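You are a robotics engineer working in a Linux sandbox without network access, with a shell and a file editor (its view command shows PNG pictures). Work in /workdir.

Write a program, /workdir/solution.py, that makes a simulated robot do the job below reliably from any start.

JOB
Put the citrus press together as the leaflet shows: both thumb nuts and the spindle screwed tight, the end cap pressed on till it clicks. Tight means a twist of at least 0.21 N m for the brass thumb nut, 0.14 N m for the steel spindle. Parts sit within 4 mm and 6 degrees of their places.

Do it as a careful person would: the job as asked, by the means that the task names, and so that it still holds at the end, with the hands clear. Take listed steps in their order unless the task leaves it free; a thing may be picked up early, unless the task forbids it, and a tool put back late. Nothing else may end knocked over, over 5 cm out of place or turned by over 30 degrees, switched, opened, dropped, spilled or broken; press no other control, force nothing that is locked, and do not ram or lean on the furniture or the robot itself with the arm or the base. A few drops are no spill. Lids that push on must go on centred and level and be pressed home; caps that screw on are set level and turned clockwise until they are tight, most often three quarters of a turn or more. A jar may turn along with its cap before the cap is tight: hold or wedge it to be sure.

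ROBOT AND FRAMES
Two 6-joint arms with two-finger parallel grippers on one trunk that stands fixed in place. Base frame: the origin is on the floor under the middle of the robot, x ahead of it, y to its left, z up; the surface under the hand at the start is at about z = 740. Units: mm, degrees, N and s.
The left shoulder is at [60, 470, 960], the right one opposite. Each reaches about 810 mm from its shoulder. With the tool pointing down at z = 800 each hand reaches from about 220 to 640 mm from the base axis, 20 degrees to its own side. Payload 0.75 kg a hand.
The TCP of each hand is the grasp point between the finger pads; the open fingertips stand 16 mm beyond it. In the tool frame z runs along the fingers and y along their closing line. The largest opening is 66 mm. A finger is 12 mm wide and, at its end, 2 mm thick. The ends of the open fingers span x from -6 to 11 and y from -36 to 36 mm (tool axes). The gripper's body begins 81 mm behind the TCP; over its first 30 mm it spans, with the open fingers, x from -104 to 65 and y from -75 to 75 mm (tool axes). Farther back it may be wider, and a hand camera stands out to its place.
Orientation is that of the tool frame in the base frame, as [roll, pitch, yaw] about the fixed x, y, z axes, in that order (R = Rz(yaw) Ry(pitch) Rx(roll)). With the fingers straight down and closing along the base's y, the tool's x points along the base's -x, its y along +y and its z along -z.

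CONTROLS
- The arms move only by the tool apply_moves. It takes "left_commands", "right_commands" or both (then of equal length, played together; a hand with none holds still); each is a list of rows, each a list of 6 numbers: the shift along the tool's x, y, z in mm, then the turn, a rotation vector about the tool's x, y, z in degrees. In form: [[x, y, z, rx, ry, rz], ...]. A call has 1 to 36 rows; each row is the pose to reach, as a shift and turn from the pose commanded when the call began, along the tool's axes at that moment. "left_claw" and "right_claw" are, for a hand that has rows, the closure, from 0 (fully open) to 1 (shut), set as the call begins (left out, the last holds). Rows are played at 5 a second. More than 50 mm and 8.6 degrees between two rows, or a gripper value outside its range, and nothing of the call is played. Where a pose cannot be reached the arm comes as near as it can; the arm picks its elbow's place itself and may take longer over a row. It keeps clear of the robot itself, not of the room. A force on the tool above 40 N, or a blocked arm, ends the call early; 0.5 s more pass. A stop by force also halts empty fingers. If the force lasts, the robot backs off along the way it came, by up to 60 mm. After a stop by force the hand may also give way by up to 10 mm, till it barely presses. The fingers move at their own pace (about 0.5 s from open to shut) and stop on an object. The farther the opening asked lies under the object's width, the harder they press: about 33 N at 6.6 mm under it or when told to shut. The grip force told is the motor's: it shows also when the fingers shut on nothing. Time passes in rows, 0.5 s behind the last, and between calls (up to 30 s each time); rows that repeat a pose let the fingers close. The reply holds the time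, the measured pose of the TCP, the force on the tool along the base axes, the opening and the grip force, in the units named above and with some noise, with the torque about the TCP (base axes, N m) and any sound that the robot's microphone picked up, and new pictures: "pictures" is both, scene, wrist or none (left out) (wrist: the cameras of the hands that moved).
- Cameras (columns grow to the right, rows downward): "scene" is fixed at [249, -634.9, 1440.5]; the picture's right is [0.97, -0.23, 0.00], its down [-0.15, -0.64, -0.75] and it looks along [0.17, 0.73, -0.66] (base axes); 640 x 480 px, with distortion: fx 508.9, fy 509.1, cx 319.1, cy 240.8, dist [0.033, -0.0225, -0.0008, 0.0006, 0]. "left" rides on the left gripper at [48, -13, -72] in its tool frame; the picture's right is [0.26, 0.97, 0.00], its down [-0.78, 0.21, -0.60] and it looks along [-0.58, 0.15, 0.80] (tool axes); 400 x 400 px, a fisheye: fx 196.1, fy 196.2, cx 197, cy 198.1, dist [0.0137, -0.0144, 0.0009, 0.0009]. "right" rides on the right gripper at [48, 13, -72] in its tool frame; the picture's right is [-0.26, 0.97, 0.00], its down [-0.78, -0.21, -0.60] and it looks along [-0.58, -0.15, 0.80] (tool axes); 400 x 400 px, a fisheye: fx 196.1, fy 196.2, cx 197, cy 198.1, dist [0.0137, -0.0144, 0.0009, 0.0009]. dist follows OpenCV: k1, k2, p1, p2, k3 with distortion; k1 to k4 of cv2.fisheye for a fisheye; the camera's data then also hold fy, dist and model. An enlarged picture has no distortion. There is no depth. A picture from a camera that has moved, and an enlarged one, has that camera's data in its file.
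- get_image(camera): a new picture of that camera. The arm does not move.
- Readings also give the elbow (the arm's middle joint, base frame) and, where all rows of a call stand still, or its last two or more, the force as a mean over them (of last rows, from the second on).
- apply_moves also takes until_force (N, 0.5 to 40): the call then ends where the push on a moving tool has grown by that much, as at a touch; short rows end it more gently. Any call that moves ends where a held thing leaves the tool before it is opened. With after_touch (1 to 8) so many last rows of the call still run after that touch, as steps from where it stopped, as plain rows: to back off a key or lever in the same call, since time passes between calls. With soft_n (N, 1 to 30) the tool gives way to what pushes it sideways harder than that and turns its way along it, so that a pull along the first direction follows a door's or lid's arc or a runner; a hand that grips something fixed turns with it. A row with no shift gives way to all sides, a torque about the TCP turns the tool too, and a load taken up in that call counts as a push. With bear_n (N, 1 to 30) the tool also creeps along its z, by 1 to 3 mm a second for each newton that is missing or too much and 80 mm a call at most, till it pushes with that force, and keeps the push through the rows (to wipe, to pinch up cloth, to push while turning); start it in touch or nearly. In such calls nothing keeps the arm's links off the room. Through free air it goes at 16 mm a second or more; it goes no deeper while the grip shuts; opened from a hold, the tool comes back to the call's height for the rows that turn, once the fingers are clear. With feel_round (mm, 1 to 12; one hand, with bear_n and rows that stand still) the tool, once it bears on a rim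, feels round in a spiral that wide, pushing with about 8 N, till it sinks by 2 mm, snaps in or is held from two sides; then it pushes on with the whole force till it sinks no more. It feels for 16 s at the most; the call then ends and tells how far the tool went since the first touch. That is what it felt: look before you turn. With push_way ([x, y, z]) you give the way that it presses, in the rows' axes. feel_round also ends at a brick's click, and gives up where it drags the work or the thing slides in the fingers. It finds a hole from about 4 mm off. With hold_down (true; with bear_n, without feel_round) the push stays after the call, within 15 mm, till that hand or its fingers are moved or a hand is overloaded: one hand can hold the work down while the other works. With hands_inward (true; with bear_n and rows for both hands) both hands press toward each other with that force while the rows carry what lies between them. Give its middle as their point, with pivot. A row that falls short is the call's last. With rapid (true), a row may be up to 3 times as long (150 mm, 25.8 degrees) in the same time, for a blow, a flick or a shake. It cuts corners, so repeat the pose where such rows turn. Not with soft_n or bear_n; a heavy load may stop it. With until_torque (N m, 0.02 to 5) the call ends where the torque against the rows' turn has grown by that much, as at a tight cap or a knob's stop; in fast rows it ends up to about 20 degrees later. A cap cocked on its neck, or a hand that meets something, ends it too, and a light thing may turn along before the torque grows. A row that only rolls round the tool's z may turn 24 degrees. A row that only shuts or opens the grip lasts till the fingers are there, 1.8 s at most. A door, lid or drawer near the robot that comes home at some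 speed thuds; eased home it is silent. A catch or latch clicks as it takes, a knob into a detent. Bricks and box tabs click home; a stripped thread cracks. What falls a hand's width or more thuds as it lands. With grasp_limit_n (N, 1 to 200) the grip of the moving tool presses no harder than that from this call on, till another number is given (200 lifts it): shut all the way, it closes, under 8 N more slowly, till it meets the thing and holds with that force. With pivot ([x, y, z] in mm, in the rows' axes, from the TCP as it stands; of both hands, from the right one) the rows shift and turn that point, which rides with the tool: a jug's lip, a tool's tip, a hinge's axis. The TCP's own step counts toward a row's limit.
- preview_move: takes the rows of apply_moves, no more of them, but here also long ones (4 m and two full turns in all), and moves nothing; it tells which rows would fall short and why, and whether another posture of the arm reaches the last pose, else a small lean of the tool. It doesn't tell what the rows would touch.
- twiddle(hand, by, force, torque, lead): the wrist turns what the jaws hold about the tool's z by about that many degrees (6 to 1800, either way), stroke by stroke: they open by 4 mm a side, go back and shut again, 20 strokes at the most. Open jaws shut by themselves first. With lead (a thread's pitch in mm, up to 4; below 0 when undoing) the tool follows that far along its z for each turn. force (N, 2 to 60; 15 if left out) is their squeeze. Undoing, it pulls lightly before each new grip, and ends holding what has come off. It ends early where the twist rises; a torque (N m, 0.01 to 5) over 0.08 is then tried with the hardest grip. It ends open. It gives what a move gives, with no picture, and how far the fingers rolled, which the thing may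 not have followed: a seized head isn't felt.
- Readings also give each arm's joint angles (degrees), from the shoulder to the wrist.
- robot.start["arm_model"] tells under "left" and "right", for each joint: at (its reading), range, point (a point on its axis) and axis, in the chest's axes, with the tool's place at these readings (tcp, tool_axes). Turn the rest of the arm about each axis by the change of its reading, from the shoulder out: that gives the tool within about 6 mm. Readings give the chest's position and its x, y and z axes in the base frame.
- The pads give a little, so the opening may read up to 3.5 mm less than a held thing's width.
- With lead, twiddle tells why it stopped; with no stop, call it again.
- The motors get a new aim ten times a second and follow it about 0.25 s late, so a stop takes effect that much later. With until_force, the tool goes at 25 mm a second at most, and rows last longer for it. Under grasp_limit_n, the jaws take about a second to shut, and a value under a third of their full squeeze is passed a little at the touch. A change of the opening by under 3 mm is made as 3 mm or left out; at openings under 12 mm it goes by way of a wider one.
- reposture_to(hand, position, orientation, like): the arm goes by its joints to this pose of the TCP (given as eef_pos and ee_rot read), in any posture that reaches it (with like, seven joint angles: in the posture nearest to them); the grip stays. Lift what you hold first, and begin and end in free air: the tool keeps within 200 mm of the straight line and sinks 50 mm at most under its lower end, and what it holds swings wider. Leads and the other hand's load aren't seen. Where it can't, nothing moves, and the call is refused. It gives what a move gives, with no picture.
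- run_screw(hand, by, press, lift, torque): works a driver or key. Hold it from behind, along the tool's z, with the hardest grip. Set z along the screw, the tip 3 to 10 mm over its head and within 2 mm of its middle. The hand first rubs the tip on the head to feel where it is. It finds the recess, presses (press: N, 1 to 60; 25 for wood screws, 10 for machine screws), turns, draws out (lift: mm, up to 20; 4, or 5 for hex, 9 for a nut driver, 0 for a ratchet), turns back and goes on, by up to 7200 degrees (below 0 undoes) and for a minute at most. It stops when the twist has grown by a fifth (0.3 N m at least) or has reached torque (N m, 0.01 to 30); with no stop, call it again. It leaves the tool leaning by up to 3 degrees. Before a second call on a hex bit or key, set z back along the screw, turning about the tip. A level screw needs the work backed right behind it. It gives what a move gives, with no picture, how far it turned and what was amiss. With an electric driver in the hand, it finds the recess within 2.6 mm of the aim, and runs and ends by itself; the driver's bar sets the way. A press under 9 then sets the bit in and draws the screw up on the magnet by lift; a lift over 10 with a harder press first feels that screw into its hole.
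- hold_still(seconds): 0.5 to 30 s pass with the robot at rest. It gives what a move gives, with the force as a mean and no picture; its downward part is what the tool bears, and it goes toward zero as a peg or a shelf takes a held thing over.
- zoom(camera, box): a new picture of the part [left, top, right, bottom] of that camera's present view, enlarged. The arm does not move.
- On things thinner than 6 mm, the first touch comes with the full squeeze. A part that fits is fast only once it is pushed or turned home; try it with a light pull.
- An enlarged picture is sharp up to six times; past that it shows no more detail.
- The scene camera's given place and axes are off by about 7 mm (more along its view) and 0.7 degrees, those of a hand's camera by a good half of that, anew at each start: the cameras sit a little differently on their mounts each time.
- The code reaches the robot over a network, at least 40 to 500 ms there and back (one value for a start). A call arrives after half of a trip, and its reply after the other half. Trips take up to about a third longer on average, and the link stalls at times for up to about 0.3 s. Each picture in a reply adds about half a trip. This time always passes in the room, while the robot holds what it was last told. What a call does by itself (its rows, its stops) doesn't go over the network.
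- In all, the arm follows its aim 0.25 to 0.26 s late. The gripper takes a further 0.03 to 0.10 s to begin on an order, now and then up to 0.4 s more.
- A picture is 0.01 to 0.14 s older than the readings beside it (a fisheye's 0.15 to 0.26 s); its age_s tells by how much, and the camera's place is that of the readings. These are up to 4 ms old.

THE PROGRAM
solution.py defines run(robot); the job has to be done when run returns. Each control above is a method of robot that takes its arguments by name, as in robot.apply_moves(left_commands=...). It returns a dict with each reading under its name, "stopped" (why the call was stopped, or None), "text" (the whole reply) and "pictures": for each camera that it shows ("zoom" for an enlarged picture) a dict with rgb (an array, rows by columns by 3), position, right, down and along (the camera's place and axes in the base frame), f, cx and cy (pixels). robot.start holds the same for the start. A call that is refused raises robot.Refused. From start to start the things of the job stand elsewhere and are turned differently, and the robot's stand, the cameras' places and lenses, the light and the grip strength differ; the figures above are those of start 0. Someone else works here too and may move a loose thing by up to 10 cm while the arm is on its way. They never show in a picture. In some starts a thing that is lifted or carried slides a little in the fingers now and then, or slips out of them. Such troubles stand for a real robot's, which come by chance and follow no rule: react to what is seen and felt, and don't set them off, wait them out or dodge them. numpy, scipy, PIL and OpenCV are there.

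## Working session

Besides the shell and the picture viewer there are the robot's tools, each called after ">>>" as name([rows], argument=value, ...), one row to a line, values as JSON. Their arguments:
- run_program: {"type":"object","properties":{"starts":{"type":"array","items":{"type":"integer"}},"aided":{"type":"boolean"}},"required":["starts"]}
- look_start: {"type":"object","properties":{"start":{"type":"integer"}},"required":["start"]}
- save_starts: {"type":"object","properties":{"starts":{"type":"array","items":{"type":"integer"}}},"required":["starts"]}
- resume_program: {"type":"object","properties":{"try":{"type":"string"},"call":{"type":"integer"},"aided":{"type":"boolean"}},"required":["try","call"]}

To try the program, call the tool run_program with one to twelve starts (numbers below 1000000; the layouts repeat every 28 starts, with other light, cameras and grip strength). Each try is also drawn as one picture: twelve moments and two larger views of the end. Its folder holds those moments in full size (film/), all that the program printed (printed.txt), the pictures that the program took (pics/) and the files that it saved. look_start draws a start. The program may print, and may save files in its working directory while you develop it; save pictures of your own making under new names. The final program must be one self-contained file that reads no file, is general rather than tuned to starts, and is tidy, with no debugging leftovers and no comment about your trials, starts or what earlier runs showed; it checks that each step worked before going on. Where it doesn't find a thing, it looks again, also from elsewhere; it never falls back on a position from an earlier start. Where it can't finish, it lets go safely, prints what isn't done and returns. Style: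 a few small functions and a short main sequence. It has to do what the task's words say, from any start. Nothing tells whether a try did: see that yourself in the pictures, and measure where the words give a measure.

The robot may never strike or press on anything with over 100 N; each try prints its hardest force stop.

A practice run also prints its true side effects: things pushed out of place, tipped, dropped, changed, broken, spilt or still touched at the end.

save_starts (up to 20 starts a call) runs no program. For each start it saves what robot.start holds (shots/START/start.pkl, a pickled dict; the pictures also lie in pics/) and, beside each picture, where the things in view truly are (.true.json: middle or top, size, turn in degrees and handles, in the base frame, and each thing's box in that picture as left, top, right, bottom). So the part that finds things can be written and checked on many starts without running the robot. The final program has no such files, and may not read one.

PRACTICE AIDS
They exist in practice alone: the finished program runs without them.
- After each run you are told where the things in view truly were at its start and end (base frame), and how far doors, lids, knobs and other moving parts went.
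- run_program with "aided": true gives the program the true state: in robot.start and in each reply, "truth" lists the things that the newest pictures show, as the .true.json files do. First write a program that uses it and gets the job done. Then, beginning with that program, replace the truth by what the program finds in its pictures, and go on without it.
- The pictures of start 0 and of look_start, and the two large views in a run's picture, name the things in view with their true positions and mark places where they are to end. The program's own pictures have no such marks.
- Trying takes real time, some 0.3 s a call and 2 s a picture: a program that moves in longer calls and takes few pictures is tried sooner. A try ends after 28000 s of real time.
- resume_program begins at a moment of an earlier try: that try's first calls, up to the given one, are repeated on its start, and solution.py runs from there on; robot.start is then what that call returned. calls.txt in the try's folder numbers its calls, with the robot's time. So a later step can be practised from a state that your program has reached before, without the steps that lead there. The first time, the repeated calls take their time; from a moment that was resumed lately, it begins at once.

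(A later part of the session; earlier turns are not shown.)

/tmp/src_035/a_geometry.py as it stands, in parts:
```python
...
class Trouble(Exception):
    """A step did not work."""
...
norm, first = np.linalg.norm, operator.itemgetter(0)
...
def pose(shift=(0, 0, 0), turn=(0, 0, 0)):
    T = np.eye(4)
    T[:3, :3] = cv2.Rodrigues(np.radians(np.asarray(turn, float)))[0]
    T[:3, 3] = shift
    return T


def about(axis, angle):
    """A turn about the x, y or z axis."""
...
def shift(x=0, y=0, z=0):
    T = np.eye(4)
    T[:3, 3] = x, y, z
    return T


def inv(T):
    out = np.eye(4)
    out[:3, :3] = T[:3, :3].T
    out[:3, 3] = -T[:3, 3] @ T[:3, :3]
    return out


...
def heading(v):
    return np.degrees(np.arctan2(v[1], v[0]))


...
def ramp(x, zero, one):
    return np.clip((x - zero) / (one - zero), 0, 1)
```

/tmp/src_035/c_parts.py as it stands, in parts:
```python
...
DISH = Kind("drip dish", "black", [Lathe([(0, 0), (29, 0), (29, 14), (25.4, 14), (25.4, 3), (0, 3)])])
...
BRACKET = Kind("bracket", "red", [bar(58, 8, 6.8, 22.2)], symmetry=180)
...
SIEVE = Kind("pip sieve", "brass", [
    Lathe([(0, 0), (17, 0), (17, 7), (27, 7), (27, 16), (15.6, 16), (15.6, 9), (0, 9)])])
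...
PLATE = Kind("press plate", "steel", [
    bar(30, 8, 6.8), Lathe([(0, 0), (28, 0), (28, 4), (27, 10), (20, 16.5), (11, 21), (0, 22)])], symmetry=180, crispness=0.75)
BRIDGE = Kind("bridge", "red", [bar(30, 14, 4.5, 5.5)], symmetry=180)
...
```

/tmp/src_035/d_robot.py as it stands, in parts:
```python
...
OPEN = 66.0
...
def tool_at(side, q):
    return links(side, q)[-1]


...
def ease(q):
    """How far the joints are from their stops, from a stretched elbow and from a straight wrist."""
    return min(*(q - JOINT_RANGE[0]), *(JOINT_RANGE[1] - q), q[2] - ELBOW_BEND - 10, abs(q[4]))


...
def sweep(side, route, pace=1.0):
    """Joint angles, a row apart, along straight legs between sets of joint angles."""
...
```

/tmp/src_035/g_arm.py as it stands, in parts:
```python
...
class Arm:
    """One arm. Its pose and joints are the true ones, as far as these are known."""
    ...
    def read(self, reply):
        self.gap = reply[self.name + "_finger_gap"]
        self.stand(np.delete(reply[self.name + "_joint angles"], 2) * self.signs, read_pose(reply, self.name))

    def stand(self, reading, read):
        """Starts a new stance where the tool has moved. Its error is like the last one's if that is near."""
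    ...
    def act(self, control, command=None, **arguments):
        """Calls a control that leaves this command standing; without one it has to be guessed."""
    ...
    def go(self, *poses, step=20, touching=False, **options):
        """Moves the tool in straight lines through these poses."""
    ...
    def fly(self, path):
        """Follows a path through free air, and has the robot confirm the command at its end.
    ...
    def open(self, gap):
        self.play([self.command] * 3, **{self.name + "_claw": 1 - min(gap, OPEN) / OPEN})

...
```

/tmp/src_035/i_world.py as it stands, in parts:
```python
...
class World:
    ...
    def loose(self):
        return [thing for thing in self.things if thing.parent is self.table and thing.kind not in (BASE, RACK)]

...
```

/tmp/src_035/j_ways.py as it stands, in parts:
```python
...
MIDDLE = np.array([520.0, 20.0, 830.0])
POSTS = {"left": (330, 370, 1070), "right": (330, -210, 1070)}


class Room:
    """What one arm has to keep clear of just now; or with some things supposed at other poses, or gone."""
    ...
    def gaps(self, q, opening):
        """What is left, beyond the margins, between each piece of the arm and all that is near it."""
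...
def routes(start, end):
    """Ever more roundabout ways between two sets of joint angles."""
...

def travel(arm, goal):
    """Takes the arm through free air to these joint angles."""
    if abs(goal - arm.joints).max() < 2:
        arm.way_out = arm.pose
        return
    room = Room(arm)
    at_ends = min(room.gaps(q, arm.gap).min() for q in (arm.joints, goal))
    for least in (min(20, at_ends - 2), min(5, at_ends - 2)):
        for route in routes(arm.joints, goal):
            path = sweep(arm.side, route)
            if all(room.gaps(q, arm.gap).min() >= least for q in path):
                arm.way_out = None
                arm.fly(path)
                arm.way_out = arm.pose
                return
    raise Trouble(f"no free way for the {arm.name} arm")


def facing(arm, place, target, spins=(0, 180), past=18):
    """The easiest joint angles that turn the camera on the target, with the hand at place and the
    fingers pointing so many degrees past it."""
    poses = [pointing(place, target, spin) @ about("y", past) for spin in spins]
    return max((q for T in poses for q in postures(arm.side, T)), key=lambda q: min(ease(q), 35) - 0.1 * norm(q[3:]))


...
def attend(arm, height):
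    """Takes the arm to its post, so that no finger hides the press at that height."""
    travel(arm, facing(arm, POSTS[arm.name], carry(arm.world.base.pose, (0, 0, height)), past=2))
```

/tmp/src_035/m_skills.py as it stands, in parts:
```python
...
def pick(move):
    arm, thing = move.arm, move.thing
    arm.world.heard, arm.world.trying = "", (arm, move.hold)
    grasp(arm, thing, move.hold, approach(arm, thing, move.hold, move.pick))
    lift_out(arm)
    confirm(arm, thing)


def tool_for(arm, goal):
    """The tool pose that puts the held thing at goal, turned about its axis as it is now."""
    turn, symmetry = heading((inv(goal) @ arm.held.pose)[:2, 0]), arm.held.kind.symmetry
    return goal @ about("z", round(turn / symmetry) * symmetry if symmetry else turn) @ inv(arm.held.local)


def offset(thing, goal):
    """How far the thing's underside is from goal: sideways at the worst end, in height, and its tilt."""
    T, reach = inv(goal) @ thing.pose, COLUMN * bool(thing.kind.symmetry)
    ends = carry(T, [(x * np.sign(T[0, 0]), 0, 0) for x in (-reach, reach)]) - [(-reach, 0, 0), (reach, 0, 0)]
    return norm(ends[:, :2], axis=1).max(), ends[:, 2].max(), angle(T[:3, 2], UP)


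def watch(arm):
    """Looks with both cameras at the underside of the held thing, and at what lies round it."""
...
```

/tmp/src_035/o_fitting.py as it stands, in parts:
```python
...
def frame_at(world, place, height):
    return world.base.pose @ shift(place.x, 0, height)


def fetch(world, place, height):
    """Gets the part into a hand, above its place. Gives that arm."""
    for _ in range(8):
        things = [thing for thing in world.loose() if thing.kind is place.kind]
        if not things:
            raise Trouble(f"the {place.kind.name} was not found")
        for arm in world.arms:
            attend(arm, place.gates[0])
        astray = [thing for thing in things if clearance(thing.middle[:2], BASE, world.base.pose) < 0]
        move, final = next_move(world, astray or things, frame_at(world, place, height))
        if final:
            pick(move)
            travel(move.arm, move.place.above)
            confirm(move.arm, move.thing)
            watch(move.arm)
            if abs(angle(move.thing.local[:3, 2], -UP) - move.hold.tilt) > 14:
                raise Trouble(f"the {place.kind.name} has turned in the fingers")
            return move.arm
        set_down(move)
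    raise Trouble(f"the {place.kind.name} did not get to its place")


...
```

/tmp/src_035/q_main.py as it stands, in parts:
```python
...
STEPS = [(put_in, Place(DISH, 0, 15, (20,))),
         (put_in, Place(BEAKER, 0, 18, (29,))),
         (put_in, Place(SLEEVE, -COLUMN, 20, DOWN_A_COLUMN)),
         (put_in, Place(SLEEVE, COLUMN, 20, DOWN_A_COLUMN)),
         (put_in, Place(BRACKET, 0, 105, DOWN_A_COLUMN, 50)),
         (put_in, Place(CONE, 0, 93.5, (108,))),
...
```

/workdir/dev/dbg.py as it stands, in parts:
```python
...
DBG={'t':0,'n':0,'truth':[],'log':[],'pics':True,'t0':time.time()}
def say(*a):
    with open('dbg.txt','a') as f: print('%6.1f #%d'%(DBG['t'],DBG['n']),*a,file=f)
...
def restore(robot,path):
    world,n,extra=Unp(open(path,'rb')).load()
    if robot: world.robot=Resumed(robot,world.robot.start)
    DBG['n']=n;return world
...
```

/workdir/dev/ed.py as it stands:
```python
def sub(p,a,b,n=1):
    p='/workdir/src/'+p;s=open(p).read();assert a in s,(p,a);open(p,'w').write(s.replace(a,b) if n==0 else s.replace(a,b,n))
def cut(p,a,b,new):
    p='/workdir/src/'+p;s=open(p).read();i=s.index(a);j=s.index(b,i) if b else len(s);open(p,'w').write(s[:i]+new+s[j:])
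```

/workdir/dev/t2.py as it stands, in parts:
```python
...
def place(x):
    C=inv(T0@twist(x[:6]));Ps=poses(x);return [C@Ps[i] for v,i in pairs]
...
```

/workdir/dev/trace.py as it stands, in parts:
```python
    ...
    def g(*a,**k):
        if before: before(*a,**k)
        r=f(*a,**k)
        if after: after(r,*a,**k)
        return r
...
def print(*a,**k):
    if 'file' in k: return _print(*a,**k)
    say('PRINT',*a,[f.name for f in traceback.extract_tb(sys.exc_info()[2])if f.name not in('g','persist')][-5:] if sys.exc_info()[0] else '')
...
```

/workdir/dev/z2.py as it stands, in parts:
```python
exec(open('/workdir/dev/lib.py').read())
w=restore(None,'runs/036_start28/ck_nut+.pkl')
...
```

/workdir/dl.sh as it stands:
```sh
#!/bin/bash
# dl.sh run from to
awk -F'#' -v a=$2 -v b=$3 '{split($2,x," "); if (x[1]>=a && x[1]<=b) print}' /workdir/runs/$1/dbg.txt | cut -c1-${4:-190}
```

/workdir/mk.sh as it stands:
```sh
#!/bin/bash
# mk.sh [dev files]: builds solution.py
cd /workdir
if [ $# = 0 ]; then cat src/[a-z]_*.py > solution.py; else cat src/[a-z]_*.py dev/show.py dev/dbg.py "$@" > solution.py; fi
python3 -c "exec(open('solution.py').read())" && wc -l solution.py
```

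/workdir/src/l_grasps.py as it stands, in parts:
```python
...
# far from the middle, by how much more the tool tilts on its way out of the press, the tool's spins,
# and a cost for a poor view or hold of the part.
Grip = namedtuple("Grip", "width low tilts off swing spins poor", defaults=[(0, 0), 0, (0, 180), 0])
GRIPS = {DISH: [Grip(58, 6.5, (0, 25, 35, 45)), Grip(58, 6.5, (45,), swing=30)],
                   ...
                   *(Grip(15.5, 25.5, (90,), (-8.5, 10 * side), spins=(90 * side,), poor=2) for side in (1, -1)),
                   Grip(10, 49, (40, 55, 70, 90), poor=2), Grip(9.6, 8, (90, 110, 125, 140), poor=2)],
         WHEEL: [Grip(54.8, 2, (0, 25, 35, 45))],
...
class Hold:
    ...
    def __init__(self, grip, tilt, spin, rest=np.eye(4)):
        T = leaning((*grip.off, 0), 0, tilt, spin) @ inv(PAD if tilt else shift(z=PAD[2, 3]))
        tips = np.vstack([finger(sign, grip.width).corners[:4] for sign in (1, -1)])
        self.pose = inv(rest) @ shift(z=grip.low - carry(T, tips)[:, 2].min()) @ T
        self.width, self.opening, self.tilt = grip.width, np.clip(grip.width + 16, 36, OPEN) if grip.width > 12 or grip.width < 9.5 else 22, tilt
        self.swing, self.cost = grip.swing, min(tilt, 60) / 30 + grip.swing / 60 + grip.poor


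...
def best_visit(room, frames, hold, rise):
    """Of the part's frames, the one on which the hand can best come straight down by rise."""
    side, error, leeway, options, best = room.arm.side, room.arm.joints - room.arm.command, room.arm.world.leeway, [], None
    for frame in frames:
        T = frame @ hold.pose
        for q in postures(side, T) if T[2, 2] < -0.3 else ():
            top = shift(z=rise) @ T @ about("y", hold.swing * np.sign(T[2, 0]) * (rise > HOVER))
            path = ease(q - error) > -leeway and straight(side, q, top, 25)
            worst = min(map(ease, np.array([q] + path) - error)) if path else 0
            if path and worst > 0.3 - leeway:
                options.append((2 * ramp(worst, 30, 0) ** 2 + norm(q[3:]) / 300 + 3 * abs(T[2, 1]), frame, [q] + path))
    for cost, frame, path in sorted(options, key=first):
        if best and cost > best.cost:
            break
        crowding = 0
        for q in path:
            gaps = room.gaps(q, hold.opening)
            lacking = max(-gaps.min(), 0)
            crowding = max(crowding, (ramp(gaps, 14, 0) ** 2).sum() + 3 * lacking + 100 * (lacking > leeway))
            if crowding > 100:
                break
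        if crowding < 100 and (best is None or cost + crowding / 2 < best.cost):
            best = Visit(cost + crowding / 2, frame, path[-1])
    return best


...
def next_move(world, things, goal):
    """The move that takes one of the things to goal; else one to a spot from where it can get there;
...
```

```bash
cd /workdir; python3 - <<'E'
exec(open('dev/ed.py').read())
sub('l_grasps.py','''Grip(10, 49, (40, 55, 70, 90), poor=2), Grip(9.6, 8, (90, 110, 125, 140), poor=2)],''','''Grip(10, 49, (40, 55, 70, 90), poor=2, opening=22), Grip(9.6, 8, (90, 110, 125, 140), poor=2, opening=22)],''')
sub('l_grasps.py','''np.clip(grip.width + 16, 36, OPEN) if grip.width > 12 or grip.width < 9.5 else 22, tilt''','''grip.opening or np.clip(grip.width + 16, 36, OPEN), tilt''')
sub('l_grasps.py','''# and a cost for a poor view or hold of the part.
Grip = namedtuple("Grip", "width low tilts off swing spins poor", defaults=[(0, 0), 0, (0, 180), 0])''','''# a cost for a poor view or hold of the part, and the fingers' opening if it is not the usual one.
Grip = namedtuple("Grip", "width low tilts off swing spins poor opening", defaults=[(0, 0), 0, (0, 180), 0, None])''')
sub('l_grasps.py','''options.append((2 * ramp(worst, 30, 0) ** 2 + norm(q[3:]) / 300 + 3 * abs(T[2, 1]), frame, [q] + path))''','''cramped = 2 * ramp(worst, 30, 0) ** 2 + 3 * max(-worst, 0)
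                options.append((cramped + norm(q[3:]) / 300 + 3 * abs(T[2, 1]), frame, [q] + path))''')
E
./dl.sh 036_start32 600 615 220;  ./dl.sh 036_start32 728 745 220; ./dl.sh 036_start32 1096 1116 220; grep MISSING runs/036_start32/dbg.txt | sed -n 3p | cut -c1-700; ls runs/036_start32/*.pkl; ./dl.sh 036_start32 264 272 300;
```

```text
 928.6 #600   look l r32 base 0.81 n90 s1.8; bracket 0.85 n143 s2.2
 928.6 #601   look r r32 base 0.78 n192 s2.0; bracket 0.95 n327 s1.3
 928.6 #602   look r r32 base 0.77 n187 s0.9; bracket 0.94 n339 s1.1
 933.9 #604     go l by [ 0.  0. 25.] err [ 1.  -0.7  0.7] 0.47 F [ 1. -1. -2.] 
 935.8 #605     go l by [ 0.6 -1.8 83.5] err [ 1.5 -1.  -0.7] 0.41 F [-4.  3. -2.] 
 939.8 #608   look l r93 base 0.70 n370 s0.9; bracket 0.96 n389 s0.8; sleeve 0.85 n77 s0.7; handwheel 0.76 n45 s0.7; dish 0.90 n62 s0.4; nut 0.70 n22 s0.5; cap 0.71 n62 s0.5; beaker 0.73 n78 s0.7
 939.8 #609   look r r93 base 0.85 n349 s2.0; bracket 0.97 n344 s2.0; sleeve 0.87 n41 s0.7; dish 0.85 n74 s1.7; beaker 0.78 n110 s0.5; sleeve 0.94 n82 s0.4
 939.8 #609 DONE bracket offset [0. 0. 0.] [0. 0. 0.]
 939.8 #609 CHECKPOINT bracket
 948.6 #610     follow r 30 to [ 22. -19. 127.  66.  49. -89.] dq [ 0.1 -0.1  0.2 -0.2 -0.1 -0.1]
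 949.5 #611 PICK juice cone left [ 312. -210.] -> [440. 200. 834.] tilt 60 cost 6.7
 949.5 #611 PRINT Trouble: no free way for the left arm ['put_in', 'fetch', 'pick', 'approach', 'travel']
1073.0 #728   look r r39 base 0.81 n315 s0.7; bracket 0.87 n235 s2.0; sleeve 0.91 n44 s0.6; beaker 0.61 n113 s0.5; sleeve 0.90 n88 s1.1; cone 0.81 n49 s0.5
1078.5 #730     go l by [ 0.  0. 25.] err [-1.1  1.6 -1.1] 0.48 F [ 1. -2. -2.] 
1080.8 #731     go l by [ -2.4  -2.7 138.5] err [ 0.2 -0.4 -1.5] 0.53 F [ 1. -2. -2.] 
1087.1 #733     follow l 22 to [  2. -30. 125. -37.  67.  69.] dq [ 0.3  0.1 -0.2  0.1  0.5  0.1]
1087.9 #735   look l r55 base 0.89 n343 s1.8; bracket 0.81 n408 s2.6; sleeve 1.00 n29 s0.3; beaker 0.93 n72 s0.6; cone 0.91 n195 s0.5
1087.9 #736   look r r55 base 0.81 n376 s0.7; bracket 0.89 n278 s1.5; sleeve 0.91 n43 s0.4; beaker 0.71 n117 s0.4; sleeve 0.92 n91 s1.2; cone 0.80 n198 s0.3
1087.9 #736 DONE juice cone offset [0. 0. 0.] [0. 0. 0.]
1087.9 #736 CHECKPOINT cone
1099.3 #740     follow r 31 to [ 21. -19. 131.  76.  50.  81.] dq [ 0.   0.2  0.1  0.1  0.3 -0.6]
1100.2 #741 PICK pip sieve left [ 290. -207.] -> [440. 201. 856.] tilt 45 cost 6.7
1100.2 #741 PRINT Trouble: no free way for the left arm ['put_in', 'fetch', 'pick', 'approach', 'travel']
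1452.3 #1098     follow r 31 to [ 21. -19. 131.  76.  50.  81.] dq [-0.   0.1 -0.1 -0.2 -0.   0.2]
1453.1 #1099 PICK pip sieve left [ 290. -207.] -> [440. 201. 856.] tilt 45 cost 9.5
1461.0 #1100     follow l 26 to [-67.  58.  46. -28.  37.  40.] dq [-0.3  0.7 -1.1  0.4  0.8 -0.2]
1463.2 #1103   look l r48 sieve 0.80 n274 s1.0
1465.2 #1104     go l by [  3.5   3.2 -72.2] err [ 0.   0.  -2.3] 0.19 F [-2.  6.  2.] 
1465.2 #1105   look l r48 sieve 0.86 n313 s0.5
1466.6 #1106     go l by [-0.7  1.5  2.1] err [-0.4  0.2  0.3] 0.32 F [ 4. -8. -3.] 
1467.9 #1107     go l by [  0.4  -0.2 -14.7] err [-0.3 -0.7 -2.7] 0.46 F [-0.  2.  2.] 
1469.1 #1108     go l by [0.3 0.7 2.7] err [ 0.9 -0.3  0.4] 0.30 F [ 4. -8. -4.] 
1472.3 #1110     go l by [ 0.  0. 15.] err [-0.6  1.3 -2.9] 0.51 F [ 3. -6. -5.] 
1474.1 #1111     go l by [-0.1 -1.5 73.5] err [ 0.7 -1.5  2. ] 0.31 F [-0. -0. -3.] 
1474.1 #1112   look l r48 sieve 0.83 n306 s1.1
1474.1 #1112   held gap 52.0 in hand [-1.6   0.24  0.11  0.16  0.09 -0.16]
1474.1 #1112 PRINT Trouble: no free way for the left arm ['put_in', 'fetch', 'travel']
1474.1 #1113   look l r48 sieve 0.83 n304 s0.5
1479.5 #1114     follow l 16 to [-56.  41.  79.  53.  35. -79.] dq [ 0.1  0.1 -0.4 -1.3  0.1  0.8]
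1480.4 #1116   look l r48 sieve 0.78 n311 s0.3
1173.5 #823 base(440,201,0) brack(439,200,105) reame(428,-113,0) sleev(421,255,20) handw(354,55,-0) rack(503,-273,-0) bridg(295,254,0) dish(441,200,14) nut(383,-19,-0) nut(346,178,0) cap(371,127,-0) sprin(408,347,-0) sprin(272,-381,-0) beake(442,200,18) sleev(459,146,20) cone(440,201,94) plate(286,-60,0) spind(340,-342,13,T90) sieve(290,-207,0) MISSING []
runs/036_start32/ck_beaker.pkl
runs/036_start32/ck_bracket.pkl
runs/036_start32/ck_bridge.pkl
runs/036_start32/ck_cap.pkl
runs/036_start32/ck_cone.pkl
runs/036_start32/ck_dish.pkl
runs/036_start32/ck_handwheel.pkl
runs/036_start32/ck_nut+.pkl
runs/036_start32/ck_nut-.pkl
runs/036_start32/ck_plate.pkl
runs/036_start32/ck_reamer.pkl
runs/036_start32/ck_sieve.pkl
runs/036_start32/ck_sleeve+.pkl
runs/036_start32/ck_sleeve-.pkl
runs/036_start32/ck_spindle.pkl
runs/036_start32/ck_spring+.pkl
runs/036_start32/ck_spring-.pkl
runs/036_start32/ck_survey.pkl
runs/036_start32/ck_towed.pkl
runs/036_start32/log.pkl
 388.9 #268 apply_moves STOPPED stopped in row 2 (left hand): the arm was blocked; the commanded pose is now the measured one
 393.4 #271     go l by [ 0.  0. 25.] err [ 3.6 -4.2 13.3] 1.41 F [ 2. -2. -3.] 
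 397.3 #272     go l by [ -3.7   8.7 188.2] err [-3.5 -1.1  2.3] 0.82 F [ 0. -0. -1.] 
```

```bash
cd /workdir; python3 - <<'E'
exec(open('dev/ed.py').read())
cut('j_ways.py','def travel(arm, goal):','def facing(','''def free_way(arm, goal):
    """Joint angles along a way through free air; None if none is found."""
    room = Room(arm)
    at_ends = min(room.gaps(q, arm.gap).min() for q in (arm.joints, goal))
    for least in (min(20, at_ends - 2), min(5, at_ends - 2)):
        for route in routes(arm.joints, goal):
            path = sweep(arm.side, route)
            if all(room.gaps(q, arm.gap).min() >= least for q in path):
                return path
    return None


def travel(arm, goal, may_ask=True):
    """Takes the arm through free air to these joint angles. The other arm makes way if need be."""
    if abs(goal - arm.joints).max() > 2:
        path, other = free_way(arm, goal), arm.other
        if not path and may_ask and not other.held:
            travel(other, facing(other, RETREAT * [1, other.side, 1], MIDDLE), False)
            path = free_way(arm, goal)
        if not path:
            raise Trouble(f"no free way for the {arm.name} arm")
        arm.way_out = None
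        arm.fly(path)
    arm.way_out = arm.pose


''')
sub('j_ways.py','''"right": (330, -210, 1070)}
''','''"right": (330, -210, 1070)}
RETREAT = np.array([330.0, 520.0, 1120.0])
''')
sub('o_fitting.py','''            travel(move.arm, move.place.above)
            confirm''','''            travel(move.arm, move.place.above)
            attend(move.arm.other, place.gates[0])
            confirm''')
E
cat > dev/z4.py <<'E'
exec(open('/workdir/dev/lib.py').read())
w=restore(None,'runs/036_start32/ck_cone.pkl')
def put(a,q): a.stand(q-a.offsets.value,tool_at(a.side,q-a.offsets.value));a.command=a.reading
Arm.fly=lambda a,p:(print('fly',a.name,len(p),p[-1].round(),round(ease(p[-1]))),put(a,p[-1]))
p=STEPS[6][1]
for a in w.arms: attend(a,p.gates[0])
m,f=next_move(w,[t for t in w.loose() if t.kind is SIEVE],frame_at(w,p,p.seat));print(m.arm.name,m.cost,f)
travel(m.arm,m.pick.above);travel(m.arm,m.place.above);attend(m.arm.other,p.gates[0])
for a in w.arms: print(facing(a,RETREAT*[1,a.side,1],MIDDLE))
E
python3 dev/z4.py; ./dl.sh 036_start28 515 537 200;
```

```text
fly left 1 [  4. -31. 126. -40.  66.  71.] 52
fly right 31 [ 21. -19. 131.  76.  50.  81.] 47
left 6.324293292639581 True
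fly right 34 [ -39.  -13.  104.   43.  103. -105.] 23
fly left 31 [-70.  55.  51.  -7.  29.   9.] 15
fly left 23 [-53.  10.  95.  47.  67. -88.] 59
fly right 34 [ 21. -19. 131.  76.  50.  81.] 47
[ 38.92 -14.18 104.31 -42.06 102.27 103.43]
[ -39.45  -13.32  104.23   43.19  103.41 -105.09]
 982.4 #515     go l by [ 2.2 -0.7 79.2] err [ 0.6  0.6 -0.8] 0.33 F [ 0. -3. -2.] 
 982.4 #516   look l r48 rack 0.81 n164 s2.5; sieve 0.73 n292 s0.5
 982.4 #516   held gap 52.1 in hand [ 1.52 -0.11 -0.39 -0.24 -0.06  0.24]
 995.0 #518     follow l 47 to [ -47.    1.  106.  164.  -29. -158.] dq [-0.2 -0.2  1.   0.7  0.4 -0.8]
 996.0 #520   look l r48 base 0.75 n237 s0.9; sieve 0.76 n285 s0.7
 996.0 #521   look l r37 sieve 0.78 n435 s0.2
 996.0 #522   look r r37 base 0.61 n236 s1.0; sieve 0.83 n225 s1.0
1002.8 #523     go l by [   3.2   -2.9 -123.5] err [-0.6  1.  -0.5] 0.34 F [ 0.  0. -1.] 
1002.8 #524   look l r37 base 0.91 n32 s1.2; bracket 0.86 n136 s2.4; cone 0.76 n342 s2.1; sieve 0.78 n436 s0.1
1002.8 #525   look r r37 base 0.69 n300 s0.7; sleeve 0.84 n79 s1.4; bracket 0.85 n349 s1.9; cone 0.75 n201 s1.0; sieve 0.78 n211 s1.8
1006.4 #526     go l by [ 1.1 -1.  -2.6] err [-0.6  0.2  0.1] 0.22 F [-1.  0.  1.] 
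1008.4 #527     go l by [  0.6  -0.2 -11.1] err [0.2 0.1 0.5] 0.27 F [-1.  0.  0.] T
1008.4 #528   look l r37 base 0.45 n33 s0.7; bracket 0.81 n145 s1.8; cone 0.72 n208 s1.0; sieve 0.90 n395 s0.9; beaker 0.95 n73 s0.6
1008.4 #529   look r r37 base 0.76 n279 s0.5; sleeve 0.89 n75 s1.3; bracket 0.75 n343 s1.2; sleeve 0.80 n35 s0.4; cone 0.76 n110 s0.7; sieve 0.80 n181 s0.9; beaker 0.57 n165 s0.7
1008.4 #529  gate 122.5 pip sieve offset [ 0.47 -6.02  0.19] [-0.34  0.33 -6.02]
1012.4 #530     go l by [ 0.5 -0.2 -4. ] err [ 0.2 -0.2  2.2] 0.47 F [-1.  1.  3.] T
1012.4 #531   look l r37 base 0.48 n30 s0.0; bracket 0.91 n157 s3.3; cone 0.74 n204 s1.3; sieve 0.85 n390 s0.4; beaker 0.97 n79 s1.6
1012.4 #532   look r r37 base 0.74 n277 s0.5; sleeve 0.82 n78 s1.4; bracket 0.81 n349 s1.4; sleeve 0.76 n34 s0.6; cone 0.70 n107 s1.0; sieve 0.83 n184 s0.7; beaker 0.55 n167 s0.5
1019.1 #534     go l by [ 0.  0. 25.] err [-3.   2.  -0.7] 0.38 F [ 1. -2. -2.] 
1019.1 #534 PRINT Trouble: the left arm cannot go there in a straight line ['release', 'let_go', 'lift_out', 'go', 'go']
1022.2 #536     go l by [ 0.  0. 15.] err [-2.2  1.5 -1.3] 0.61 F [ 0. -1. -3.] 
1024.9 #537     go l by [  2.6  -1.  100.4] err [ 0.7  1.6 -0.5] 0.38 F [ 2.  0. -3.] 
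```

```bash
cd /workdir; ./dl.sh 036_start14 318 357 200 | grep -v follow
```

```text
 501.6 #318   look l r39 base 0.83 n170 s2.1; dish 0.69 n513 s2.2
 501.6 #319   look r r39 base 0.87 n573 s0.4; dish 0.88 n215 s0.7
 504.4 #320     go l by [-1.9  1.8  7.1] err [-1.6 -0.8 -0.9] 0.20 F [-0. -1. -4.] T
 504.4 #321   look l r51 base 0.72 n194 s0.8; dish 0.75 n337 s0.6
 504.4 #322   look l r39 base 0.84 n185 s1.4; dish 0.68 n514 s0.8
 504.4 #323   look r r39 base 0.83 n606 s0.4; dish 0.86 n213 s1.0
 507.7 #324     go l by [ 0.2  2.5 -2.2] err [-2.7 -0.5 -0.7] 0.31 F [-1. -1.  1.] 
 508.8 #325     go l by [2.7 0.5 0.7] err [-1.1 -0.2 -1.6] 0.45 F [-3.  1.  2.] 
 510.0 #326     go l by [1.1 0.2 1.6] err [ 0.7 -0.1 -0.5] 0.21 F [ 3. -2. -3.] 
 511.7 #327     go l by [ -0.8   0.1 -10.5] err [ 2.5 -1.   7.5] 1.14 F [-9.  9. 19.] T
 511.7 #327  WIGGLE drip dish offset [3.11 7.5  1.05] [ 3.02 -0.75  7.5 ]
 517.6 #328     go l by [-2.5  1.  -7.5] err [ 5.8 -1.3  7.6] 1.09 F [ 2. -0.  5.] T
 517.6 #328  wiggled drip dish offset [6.3  7.63 1.07] [ 6.26 -0.73  7.63]
 517.6 #329   look l r39 base 0.86 n169 s0.8; dish 0.69 n513 s0.2
 517.6 #330   look r r39 base 0.87 n586 s0.3; dish 0.89 n212 s1.0
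 520.6 #331     go l by [-7.   2.8  6.2] err [ 0.5 -2.   1.7] 0.39 F [ 4. -1. -3.] T
 520.6 #332   look l r51 base 0.71 n211 s2.5; dish 0.72 n348 s0.5
 520.6 #333   look l r39 base 0.86 n203 s1.7; dish 0.67 n509 s1.0
 520.6 #334   look r r39 base 0.83 n606 s0.8; dish 0.81 n219 s1.3
 523.8 #335     go l by [-1.2  3.3 -4.3] err [ 0.4  1.3 -1. ] 0.20 F [-1.  1.  2.] 
 524.9 #336     go l by [-0.4 -1.4  1. ] err [ 0.8  0.8 -0.6] 0.29 F [-2.  0. -3.] 
 526.1 #337     go l by [-0.8 -0.8  0.6] err [ 1.1 -0.8  0.5] 0.40 F [ 2. -2. -4.] 
 527.3 #338     go l by [-1.1  0.8 -0.5] err [-0.1 -0.7  1.1] 0.09 F [ 3. -1. -4.] 
 529.2 #339     go l by [  0.1   0.8 -12.1] err [ 1.6 -0.7  7.3] 0.85 F [-11.  10.  19.] T
 529.2 #339  WIGGLE drip dish offset [1.97 7.38 0.78] [ 1.87 -0.6   7.38]
 535.0 #340     go l by [-1.5  0.6 -7.3] err [ 2.7 -0.7  7.2] 1.34 F [1. 2. 8.] T
 535.0 #340  wiggled drip dish offset [3.22 7.24 1.33] [ 3.14 -0.69  7.24]
 535.0 #341   look l r39 base 0.92 n173 s1.7; dish 0.67 n508 s0.2
 535.0 #342   look r r39 base 0.87 n575 s0.5; dish 0.88 n213 s1.0
 537.8 #343     go l by [-3.9  2.3  6.6] err [0.4 0.2 0.1] 0.46 F [ 3. -2. -3.] T
 537.8 #344   look l r51 base 0.68 n195 s1.3; dish 0.63 n334 s0.3
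 537.8 #345   look l r39 base 0.88 n192 s1.3; dish 0.68 n506 s0.5
 537.8 #346   look r r39 base 0.83 n605 s0.7; dish 0.81 n215 s1.1
 541.1 #347     go l by [-1.4  1.3 -2.9] err [ 0.   1.9 -1.6] 0.53 F [-0. -0.  1.] 
 542.3 #348     go l by [-0.  -1.9  1.6] err [-1.  -0.3 -0.7] 0.18 F [-1.  0.  1.] 
 543.4 #349     go l by [1.  0.3 0.7] err [-0.8  0.9 -0.7] 0.44 F [-2.  0. -2.] 
 544.6 #350     go l by [ 0.9 -0.9  0.7] err [ 0.1 -0.4  0.9] 0.16 F [-0.  1. -1.] 
 546.3 #351     go l by [ -0.1   0.4 -11.9] err [ 1.8 -0.5  7.1] 1.33 F [-10.   8.  18.] T
 546.3 #351  WIGGLE drip dish offset [2.31 7.16 1.23] [ 2.27 -0.43  7.16]
 552.1 #352     go l by [-1.8  0.4 -7.1] err [ 3.9 -0.7  7.3] 1.10 F [ 2. -1.  3.] T
 552.1 #352  wiggled drip dish offset [4.28 7.4  1.1 ] [ 4.25 -0.46  7.4 ]
 552.1 #353   look l r39 base 0.93 n167 s1.8; dish 0.67 n504 s0.3
 552.1 #354   look r r39 base 0.87 n578 s0.4; dish 0.88 n209 s1.2
 555.0 #355     go l by [-5.1  2.4  6.6] err [ 1.4 -1.1  0.9] 0.31 F [ 4. -1. -4.] T
 555.0 #356   look l r51 base 0.72 n207 s1.5; dish 0.73 n332 s0.6
 555.0 #356 PRINT Trouble: the drip dish does not go in ['put_in', 'pass_gate']
 557.4 #357     go l by [ 0.  0. 15.] err [-1.7  0.7 -0.1] 0.49 F [ 2. -1. -3.] 
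```

```bash
cd /workdir; ./dl.sh 036_start29 770 825 170 | grep -v -E "follow|look" ; ./dl.sh 036_start25 930 986 170 | grep -E "WIGGLE|wiggled|gate"; grep -h -A2 WIGGLE runs/036*/dbg.txt | grep -E "WIGGLE|wiggled" | sed -E 's/.*(WIGGLE|wiggled) //; s/offset \[[^]]*\]//' | paste - - | sort | awk '{$1=$1};1' | cut -c1-100
```

```text
1043.4 #772  gate 235 press plate offset [ 0.83 -7.36  0.32] [-0.55  0.56 -7.62]
1046.2 #773     go l by [ -0.8  -0.4 -13.9] err [-0.   0.6  0.6] 0.39 F [ 0. -2.  0.] T
1049.1 #778     go l by [-1.4 -0.3 -3.6] err [-0.1  0.6 -1.8] 0.23 F [ 2. -0.  6.] 
1050.7 #779     go l by [ 0.1 -0.7 -9.2] err [0.2 0.4 8.9] 0.76 F [-2.  2. 17.] T
1050.7 #779  WIGGLE press plate offset [0.53 9.12 0.75] [-0.38  0.22  8.95]
1056.6 #780     go l by [-0.2 -0.4 -8.9] err [ 0.3 -0.6  8.8] 1.11 F [-6.  5.  7.] T
1056.6 #780  wiggled press plate offset [1.35 9.46 1.  ] [0.66 0.7  8.82]
1059.9 #785     go l by [-1.4  1.1  4.8] err [ 0.6 -0.3  1. ] 0.27 F [ 1. -1. -2.] T
1063.7 #791     go l by [-2.3  0.9 -4.7] err [-0.1  0.   1.4] 0.23 F [ 4. -4. -1.] 
1065.4 #792     go l by [  0.1  -0.1 -12.4] err [ 0.7 -0.5  9. ] 0.82 F [-0.  1. 15.] T
1065.4 #792  WIGGLE press plate offset [1.17 9.14 0.81] [0.27 1.1  8.98]
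1071.3 #793     go l by [-0.7  0.5 -9. ] err [ 0.4 -0.6  8.7] 1.21 F [-7.  6.  9.] T
1071.3 #793  wiggled press plate offset [1.59 9.07 1.02] [0.53 0.84 8.73]
1074.8 #798     go l by [-1.4  1.3  4.6] err [-0.2  0.  -1.4] 0.27 F [-0. -1. -4.] T
1078.5 #804     go l by [-1.3  1.1 -2.3] err [-0.5 -0.5 -0.9] 0.16 F [ 6. -5. -1.] 
1080.0 #805     go l by [  0.5   0.5 -10.1] err [-0.  -0.7  9.2] 0.60 F [-3.  3. 14.] T
1080.0 #805  WIGGLE press plate offset [0.81 9.4  0.59] [0.67 0.38 9.26]
1085.9 #806     go l by [ 0.   0.7 -9.2] err [ 0.2 -1.1  9. ] 1.58 F [-7.  6.  8.] T
1085.9 #806  wiggled press plate offset [2.2  9.66 1.16] [1.14 0.78 9.05]
1089.1 #811     go l by [-1.4  1.3  4.5] err [-1.   1.  -3.3] 0.22 F [ 1. -2. -4.] T
1093.4 #817     go l by [ -0.6   0.1 -11.3] err [ 0.3 -0.   9.3] 0.93 F [-0.  2. 14.] T
1093.4 #817  WIGGLE press plate offset [0.81 9.78 0.88] [0.03 0.5  9.33]
1099.2 #818     go l by [-0.3  0.  -9.3] err [ 0.  -0.3  8.7] 1.07 F [-8.  8.  9.] T
1099.2 #818  wiggled press plate offset [1.14 9.04 0.72] [0.39 0.26 8.71]
1102.4 #823     go l by [-1.4  0.5  4.5] err [-0.1 -0.4 -0.7] 0.17 F [ 1. -0. -5.] T
1102.4 #824 PRINT Trouble: the press plate does not go in ['put_in', 'pass_gate']
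1104.7 #825     go l by [ 0.  0. 15.] err [-0.2  0.2  0.4] 0.17 F [-0.  0. -4.] 
1472.3 #933  gate 235 press plate offset [ 1.89 -6.34  0.19] [-0.89  1.42 -6.52]
1481.2 #940  WIGGLE press plate offset [0.98 8.07 1.02] [-0.38  0.8   7.98]
1487.2 #941  wiggled press plate offset [1.51 7.94 0.69] [-0.44  0.85  7.85]
1497.6 #953  WIGGLE press plate offset [1.71 7.74 0.82] [-0.07  1.69  7.71]
1503.4 #954  wiggled press plate offset [1.34 7.75 1.01] [-0.35  1.09  7.67]
1513.6 #966  WIGGLE press plate offset [1.75 9.4  0.79] [0.52 1.54 9.15]
1519.5 #967  wiggled press plate offset [0.6  9.54 1.26] [0.15 0.3  9.3 ]
1529.8 #979  WIGGLE press plate offset [0.54 7.89 0.29] [-0.43 -0.31  7.87]
1535.5 #980  wiggled press plate offset [1.18 7.81 0.98] [-0.28  0.91  7.69]
1539.5 #986 PRINT Trouble: the press plate does not go in ['put_in', 'pass_gate']
beaker [ 4.12 -0.74 5.55] bridge [ 0.91 -1.04 7.46]
bracket [-1.4 -0.03 7.2 ] press plate [-0.49 -0.55 7.42]
bracket [-1.75 0.29 7.06] bracket [-1.1 -1.13 7.14]
bracket [1.23 0.53 6.98] bridge [ 0.71 -0.4 6.22]
bracket [1.81 0.73 7.49] press plate [-0.38 0.22 8.95]
bridge [ 0.37 -0.06 4.6 ] beaker [-0.78 1.74 4.77]
bridge [-1.11 0.43 7.28] bracket [ 0.29 -1.04 7.91]
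bridge [0.8 0.02 7.43] spring [-0.17 0.29 7.56]
drip dish [ 0.95 -2.34 6.97] drip dish [ 2.13 -2.37 6.58]
drip dish [ 1.26 -0.48 6.59] drip dish [ 3.02 -0.75 7.5 ]
drip dish [ 1.87 -0.6 7.38] drip dish [ 2.27 -0.43 7.16]
drip dish [ 3.72 -2.11 7. ] drip dish [ 2.16 -2.48 6.68]
drip dish [-0.67 -2.3 6.28] bracket [ 0.19 -0.58 7.97]
press plate [-0.01 0.42 8.01] bridge [-0.1 0.27 6.84]
press plate [-0.38 0.8 7.98] press plate [-0.07 1.69 7.71]
press plate [0.03 0.5 9.33] bridge [ 0.31 -0.14 6.51]
press plate [0.27 1.1 8.98] press plate [0.67 0.38 9.26]
press plate [0.52 1.54 9.15] press plate [-0.43 -0.31 7.87]
press plate [1.26 1.41 7.67] thumb nut [0.4 0.26 5.57]
sleeve [ 1.37 -1.65 8.04] sleeve [1.18 3.52 8.08]
sleeve [-1.77 -1.08 6.91] bracket [0.14 0.79 7.51]
spindle [0.25 0.05 6.94] sleeve [0.6 1.68 6.55]
spindle [1.29 0.56 8.1 ] sleeve [-3.01 -1.75 9.62]
spring [ 0.34 -0.19 7.81] spring [1.72 0.62 7.53]
spring [1.38 1.47 7.72] drip dish [-0.87 -2.56 6.48]
thumb nut [ 0.55 -1.55 5.27] spindle [1.12 0.15 7.62]
thumb nut [ 1.1 -0.03 4.92]
thumb nut [ 1.31 -0.65 8.07] sleeve [-0.27 -1.7 5.36]
```

```bash
cd /workdir; cat > dev/y2.py <<'E'
DBG['pics']=False
_pass_gate=pass_gate
def spiral(arm,goal,radius,n=24,bob=0,yaw=1,rate=np.pi/4):
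    turns=np.arange(1,n+1);radii=radius*np.minimum(np.minimum(turns/(n/2),1),(n-turns)/3)
    arm.go(*[tool_for(arm,goal@shift(r*np.cos(a),r*np.sin(a),bob*(k%4<2))@about('z',yaw*r*np.sin(0.37*a))) for k,r,a in zip(turns,radii,turns*rate)],step=8,touching=True)
def feel(arm,goal,c):
    r=arm.act('apply_moves',**{arm.name+'_commands':[[0]*6]*3},bear_n=10,feel_round=4,push_way=(-arm.pose[2,:3]).tolist())
    say('   FEEL',[l[:200] for l in r['text'].split('\n') if not re.match('(left|right)[_ ]|chest|time',l)])
WAYS={'A2':lambda a,g,c:spiral(a,g,2),
 'A35':lambda a,g,c:spiral(a,g,3.5),
 'light35':lambda a,g,c:spiral(a,g@shift(-c[0]/3,-c[1]/3,c[2]-3),3.5,36),
 'light5':lambda a,g,c:spiral(a,g@shift(0,0,c[2]-4),5,36),
 'tap':lambda a,g,c:spiral(a,g@shift(0,0,c[2]-5),3,60,6,0.7,0.3),
 'feel':feel}
DONE=set()
def pass_gate(arm,place,gate):
    thing,at=arm.held,functools.partial(frame_at,arm.world,place);deep=max(gate-7,place.seat-2)
    if place.kind in(DISH,BRACKET,PLATE,BRIDGE) and gate==place.gates[-1] and place.kind not in DONE:
        DONE.add(place.kind);DBG['moves']=False
        arm.go(tool_for(arm,at(gate+7)),step=12,touching=True);rng=np.random.default_rng(int(DBG['t']))
        for k in range(5):
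            a=rng.uniform(0,7);r=rng.uniform(1,2.2);E=shift(r*np.cos(a),r*np.sin(a))@about('z',rng.normal(0,.9))
            watch(arm);res=[]
            for name in rng.permutation(list(WAYS)):
                T=lambda h:shift(*(at(h)@E)[:3,3]-at(h)[:3,3])@tool_for(arm,at(h)) if not thing.kind.symmetry else tool_for(arm,at(h)@E)
                arm.go(T(gate+4),step=12);arm.go(T(gate+4),step=12);arm.go(T(deep),step=3,touching=True)
                c=(inv(at(deep)@E)@thing.pose)[:3,3]
                if offset(thing,at(gate))[1]<-2.5: res.append(name+':d')
                else:
                    WAYS[name](arm,at(deep)@E,c)
                    if name!='feel': arm.go(T(deep),step=3,touching=True)
                    res.append(name+':%d'%(offset(thing,at(gate))[1]<-2.5))
                arm.go(tool_for(arm,at(gate+7)),step=3,touching=True)
            say('TRIAL',thing.kind.name.split()[-1],E[:2,3],'%.1f'%heading(E[:2,0]),*sorted(res))
        DBG['moves']=True
    _pass_gate(arm,place,gate)
del STEPS[12:]
E
./mk.sh dev/trace.py dev/y2.py
```

```text
2410 solution.py
```

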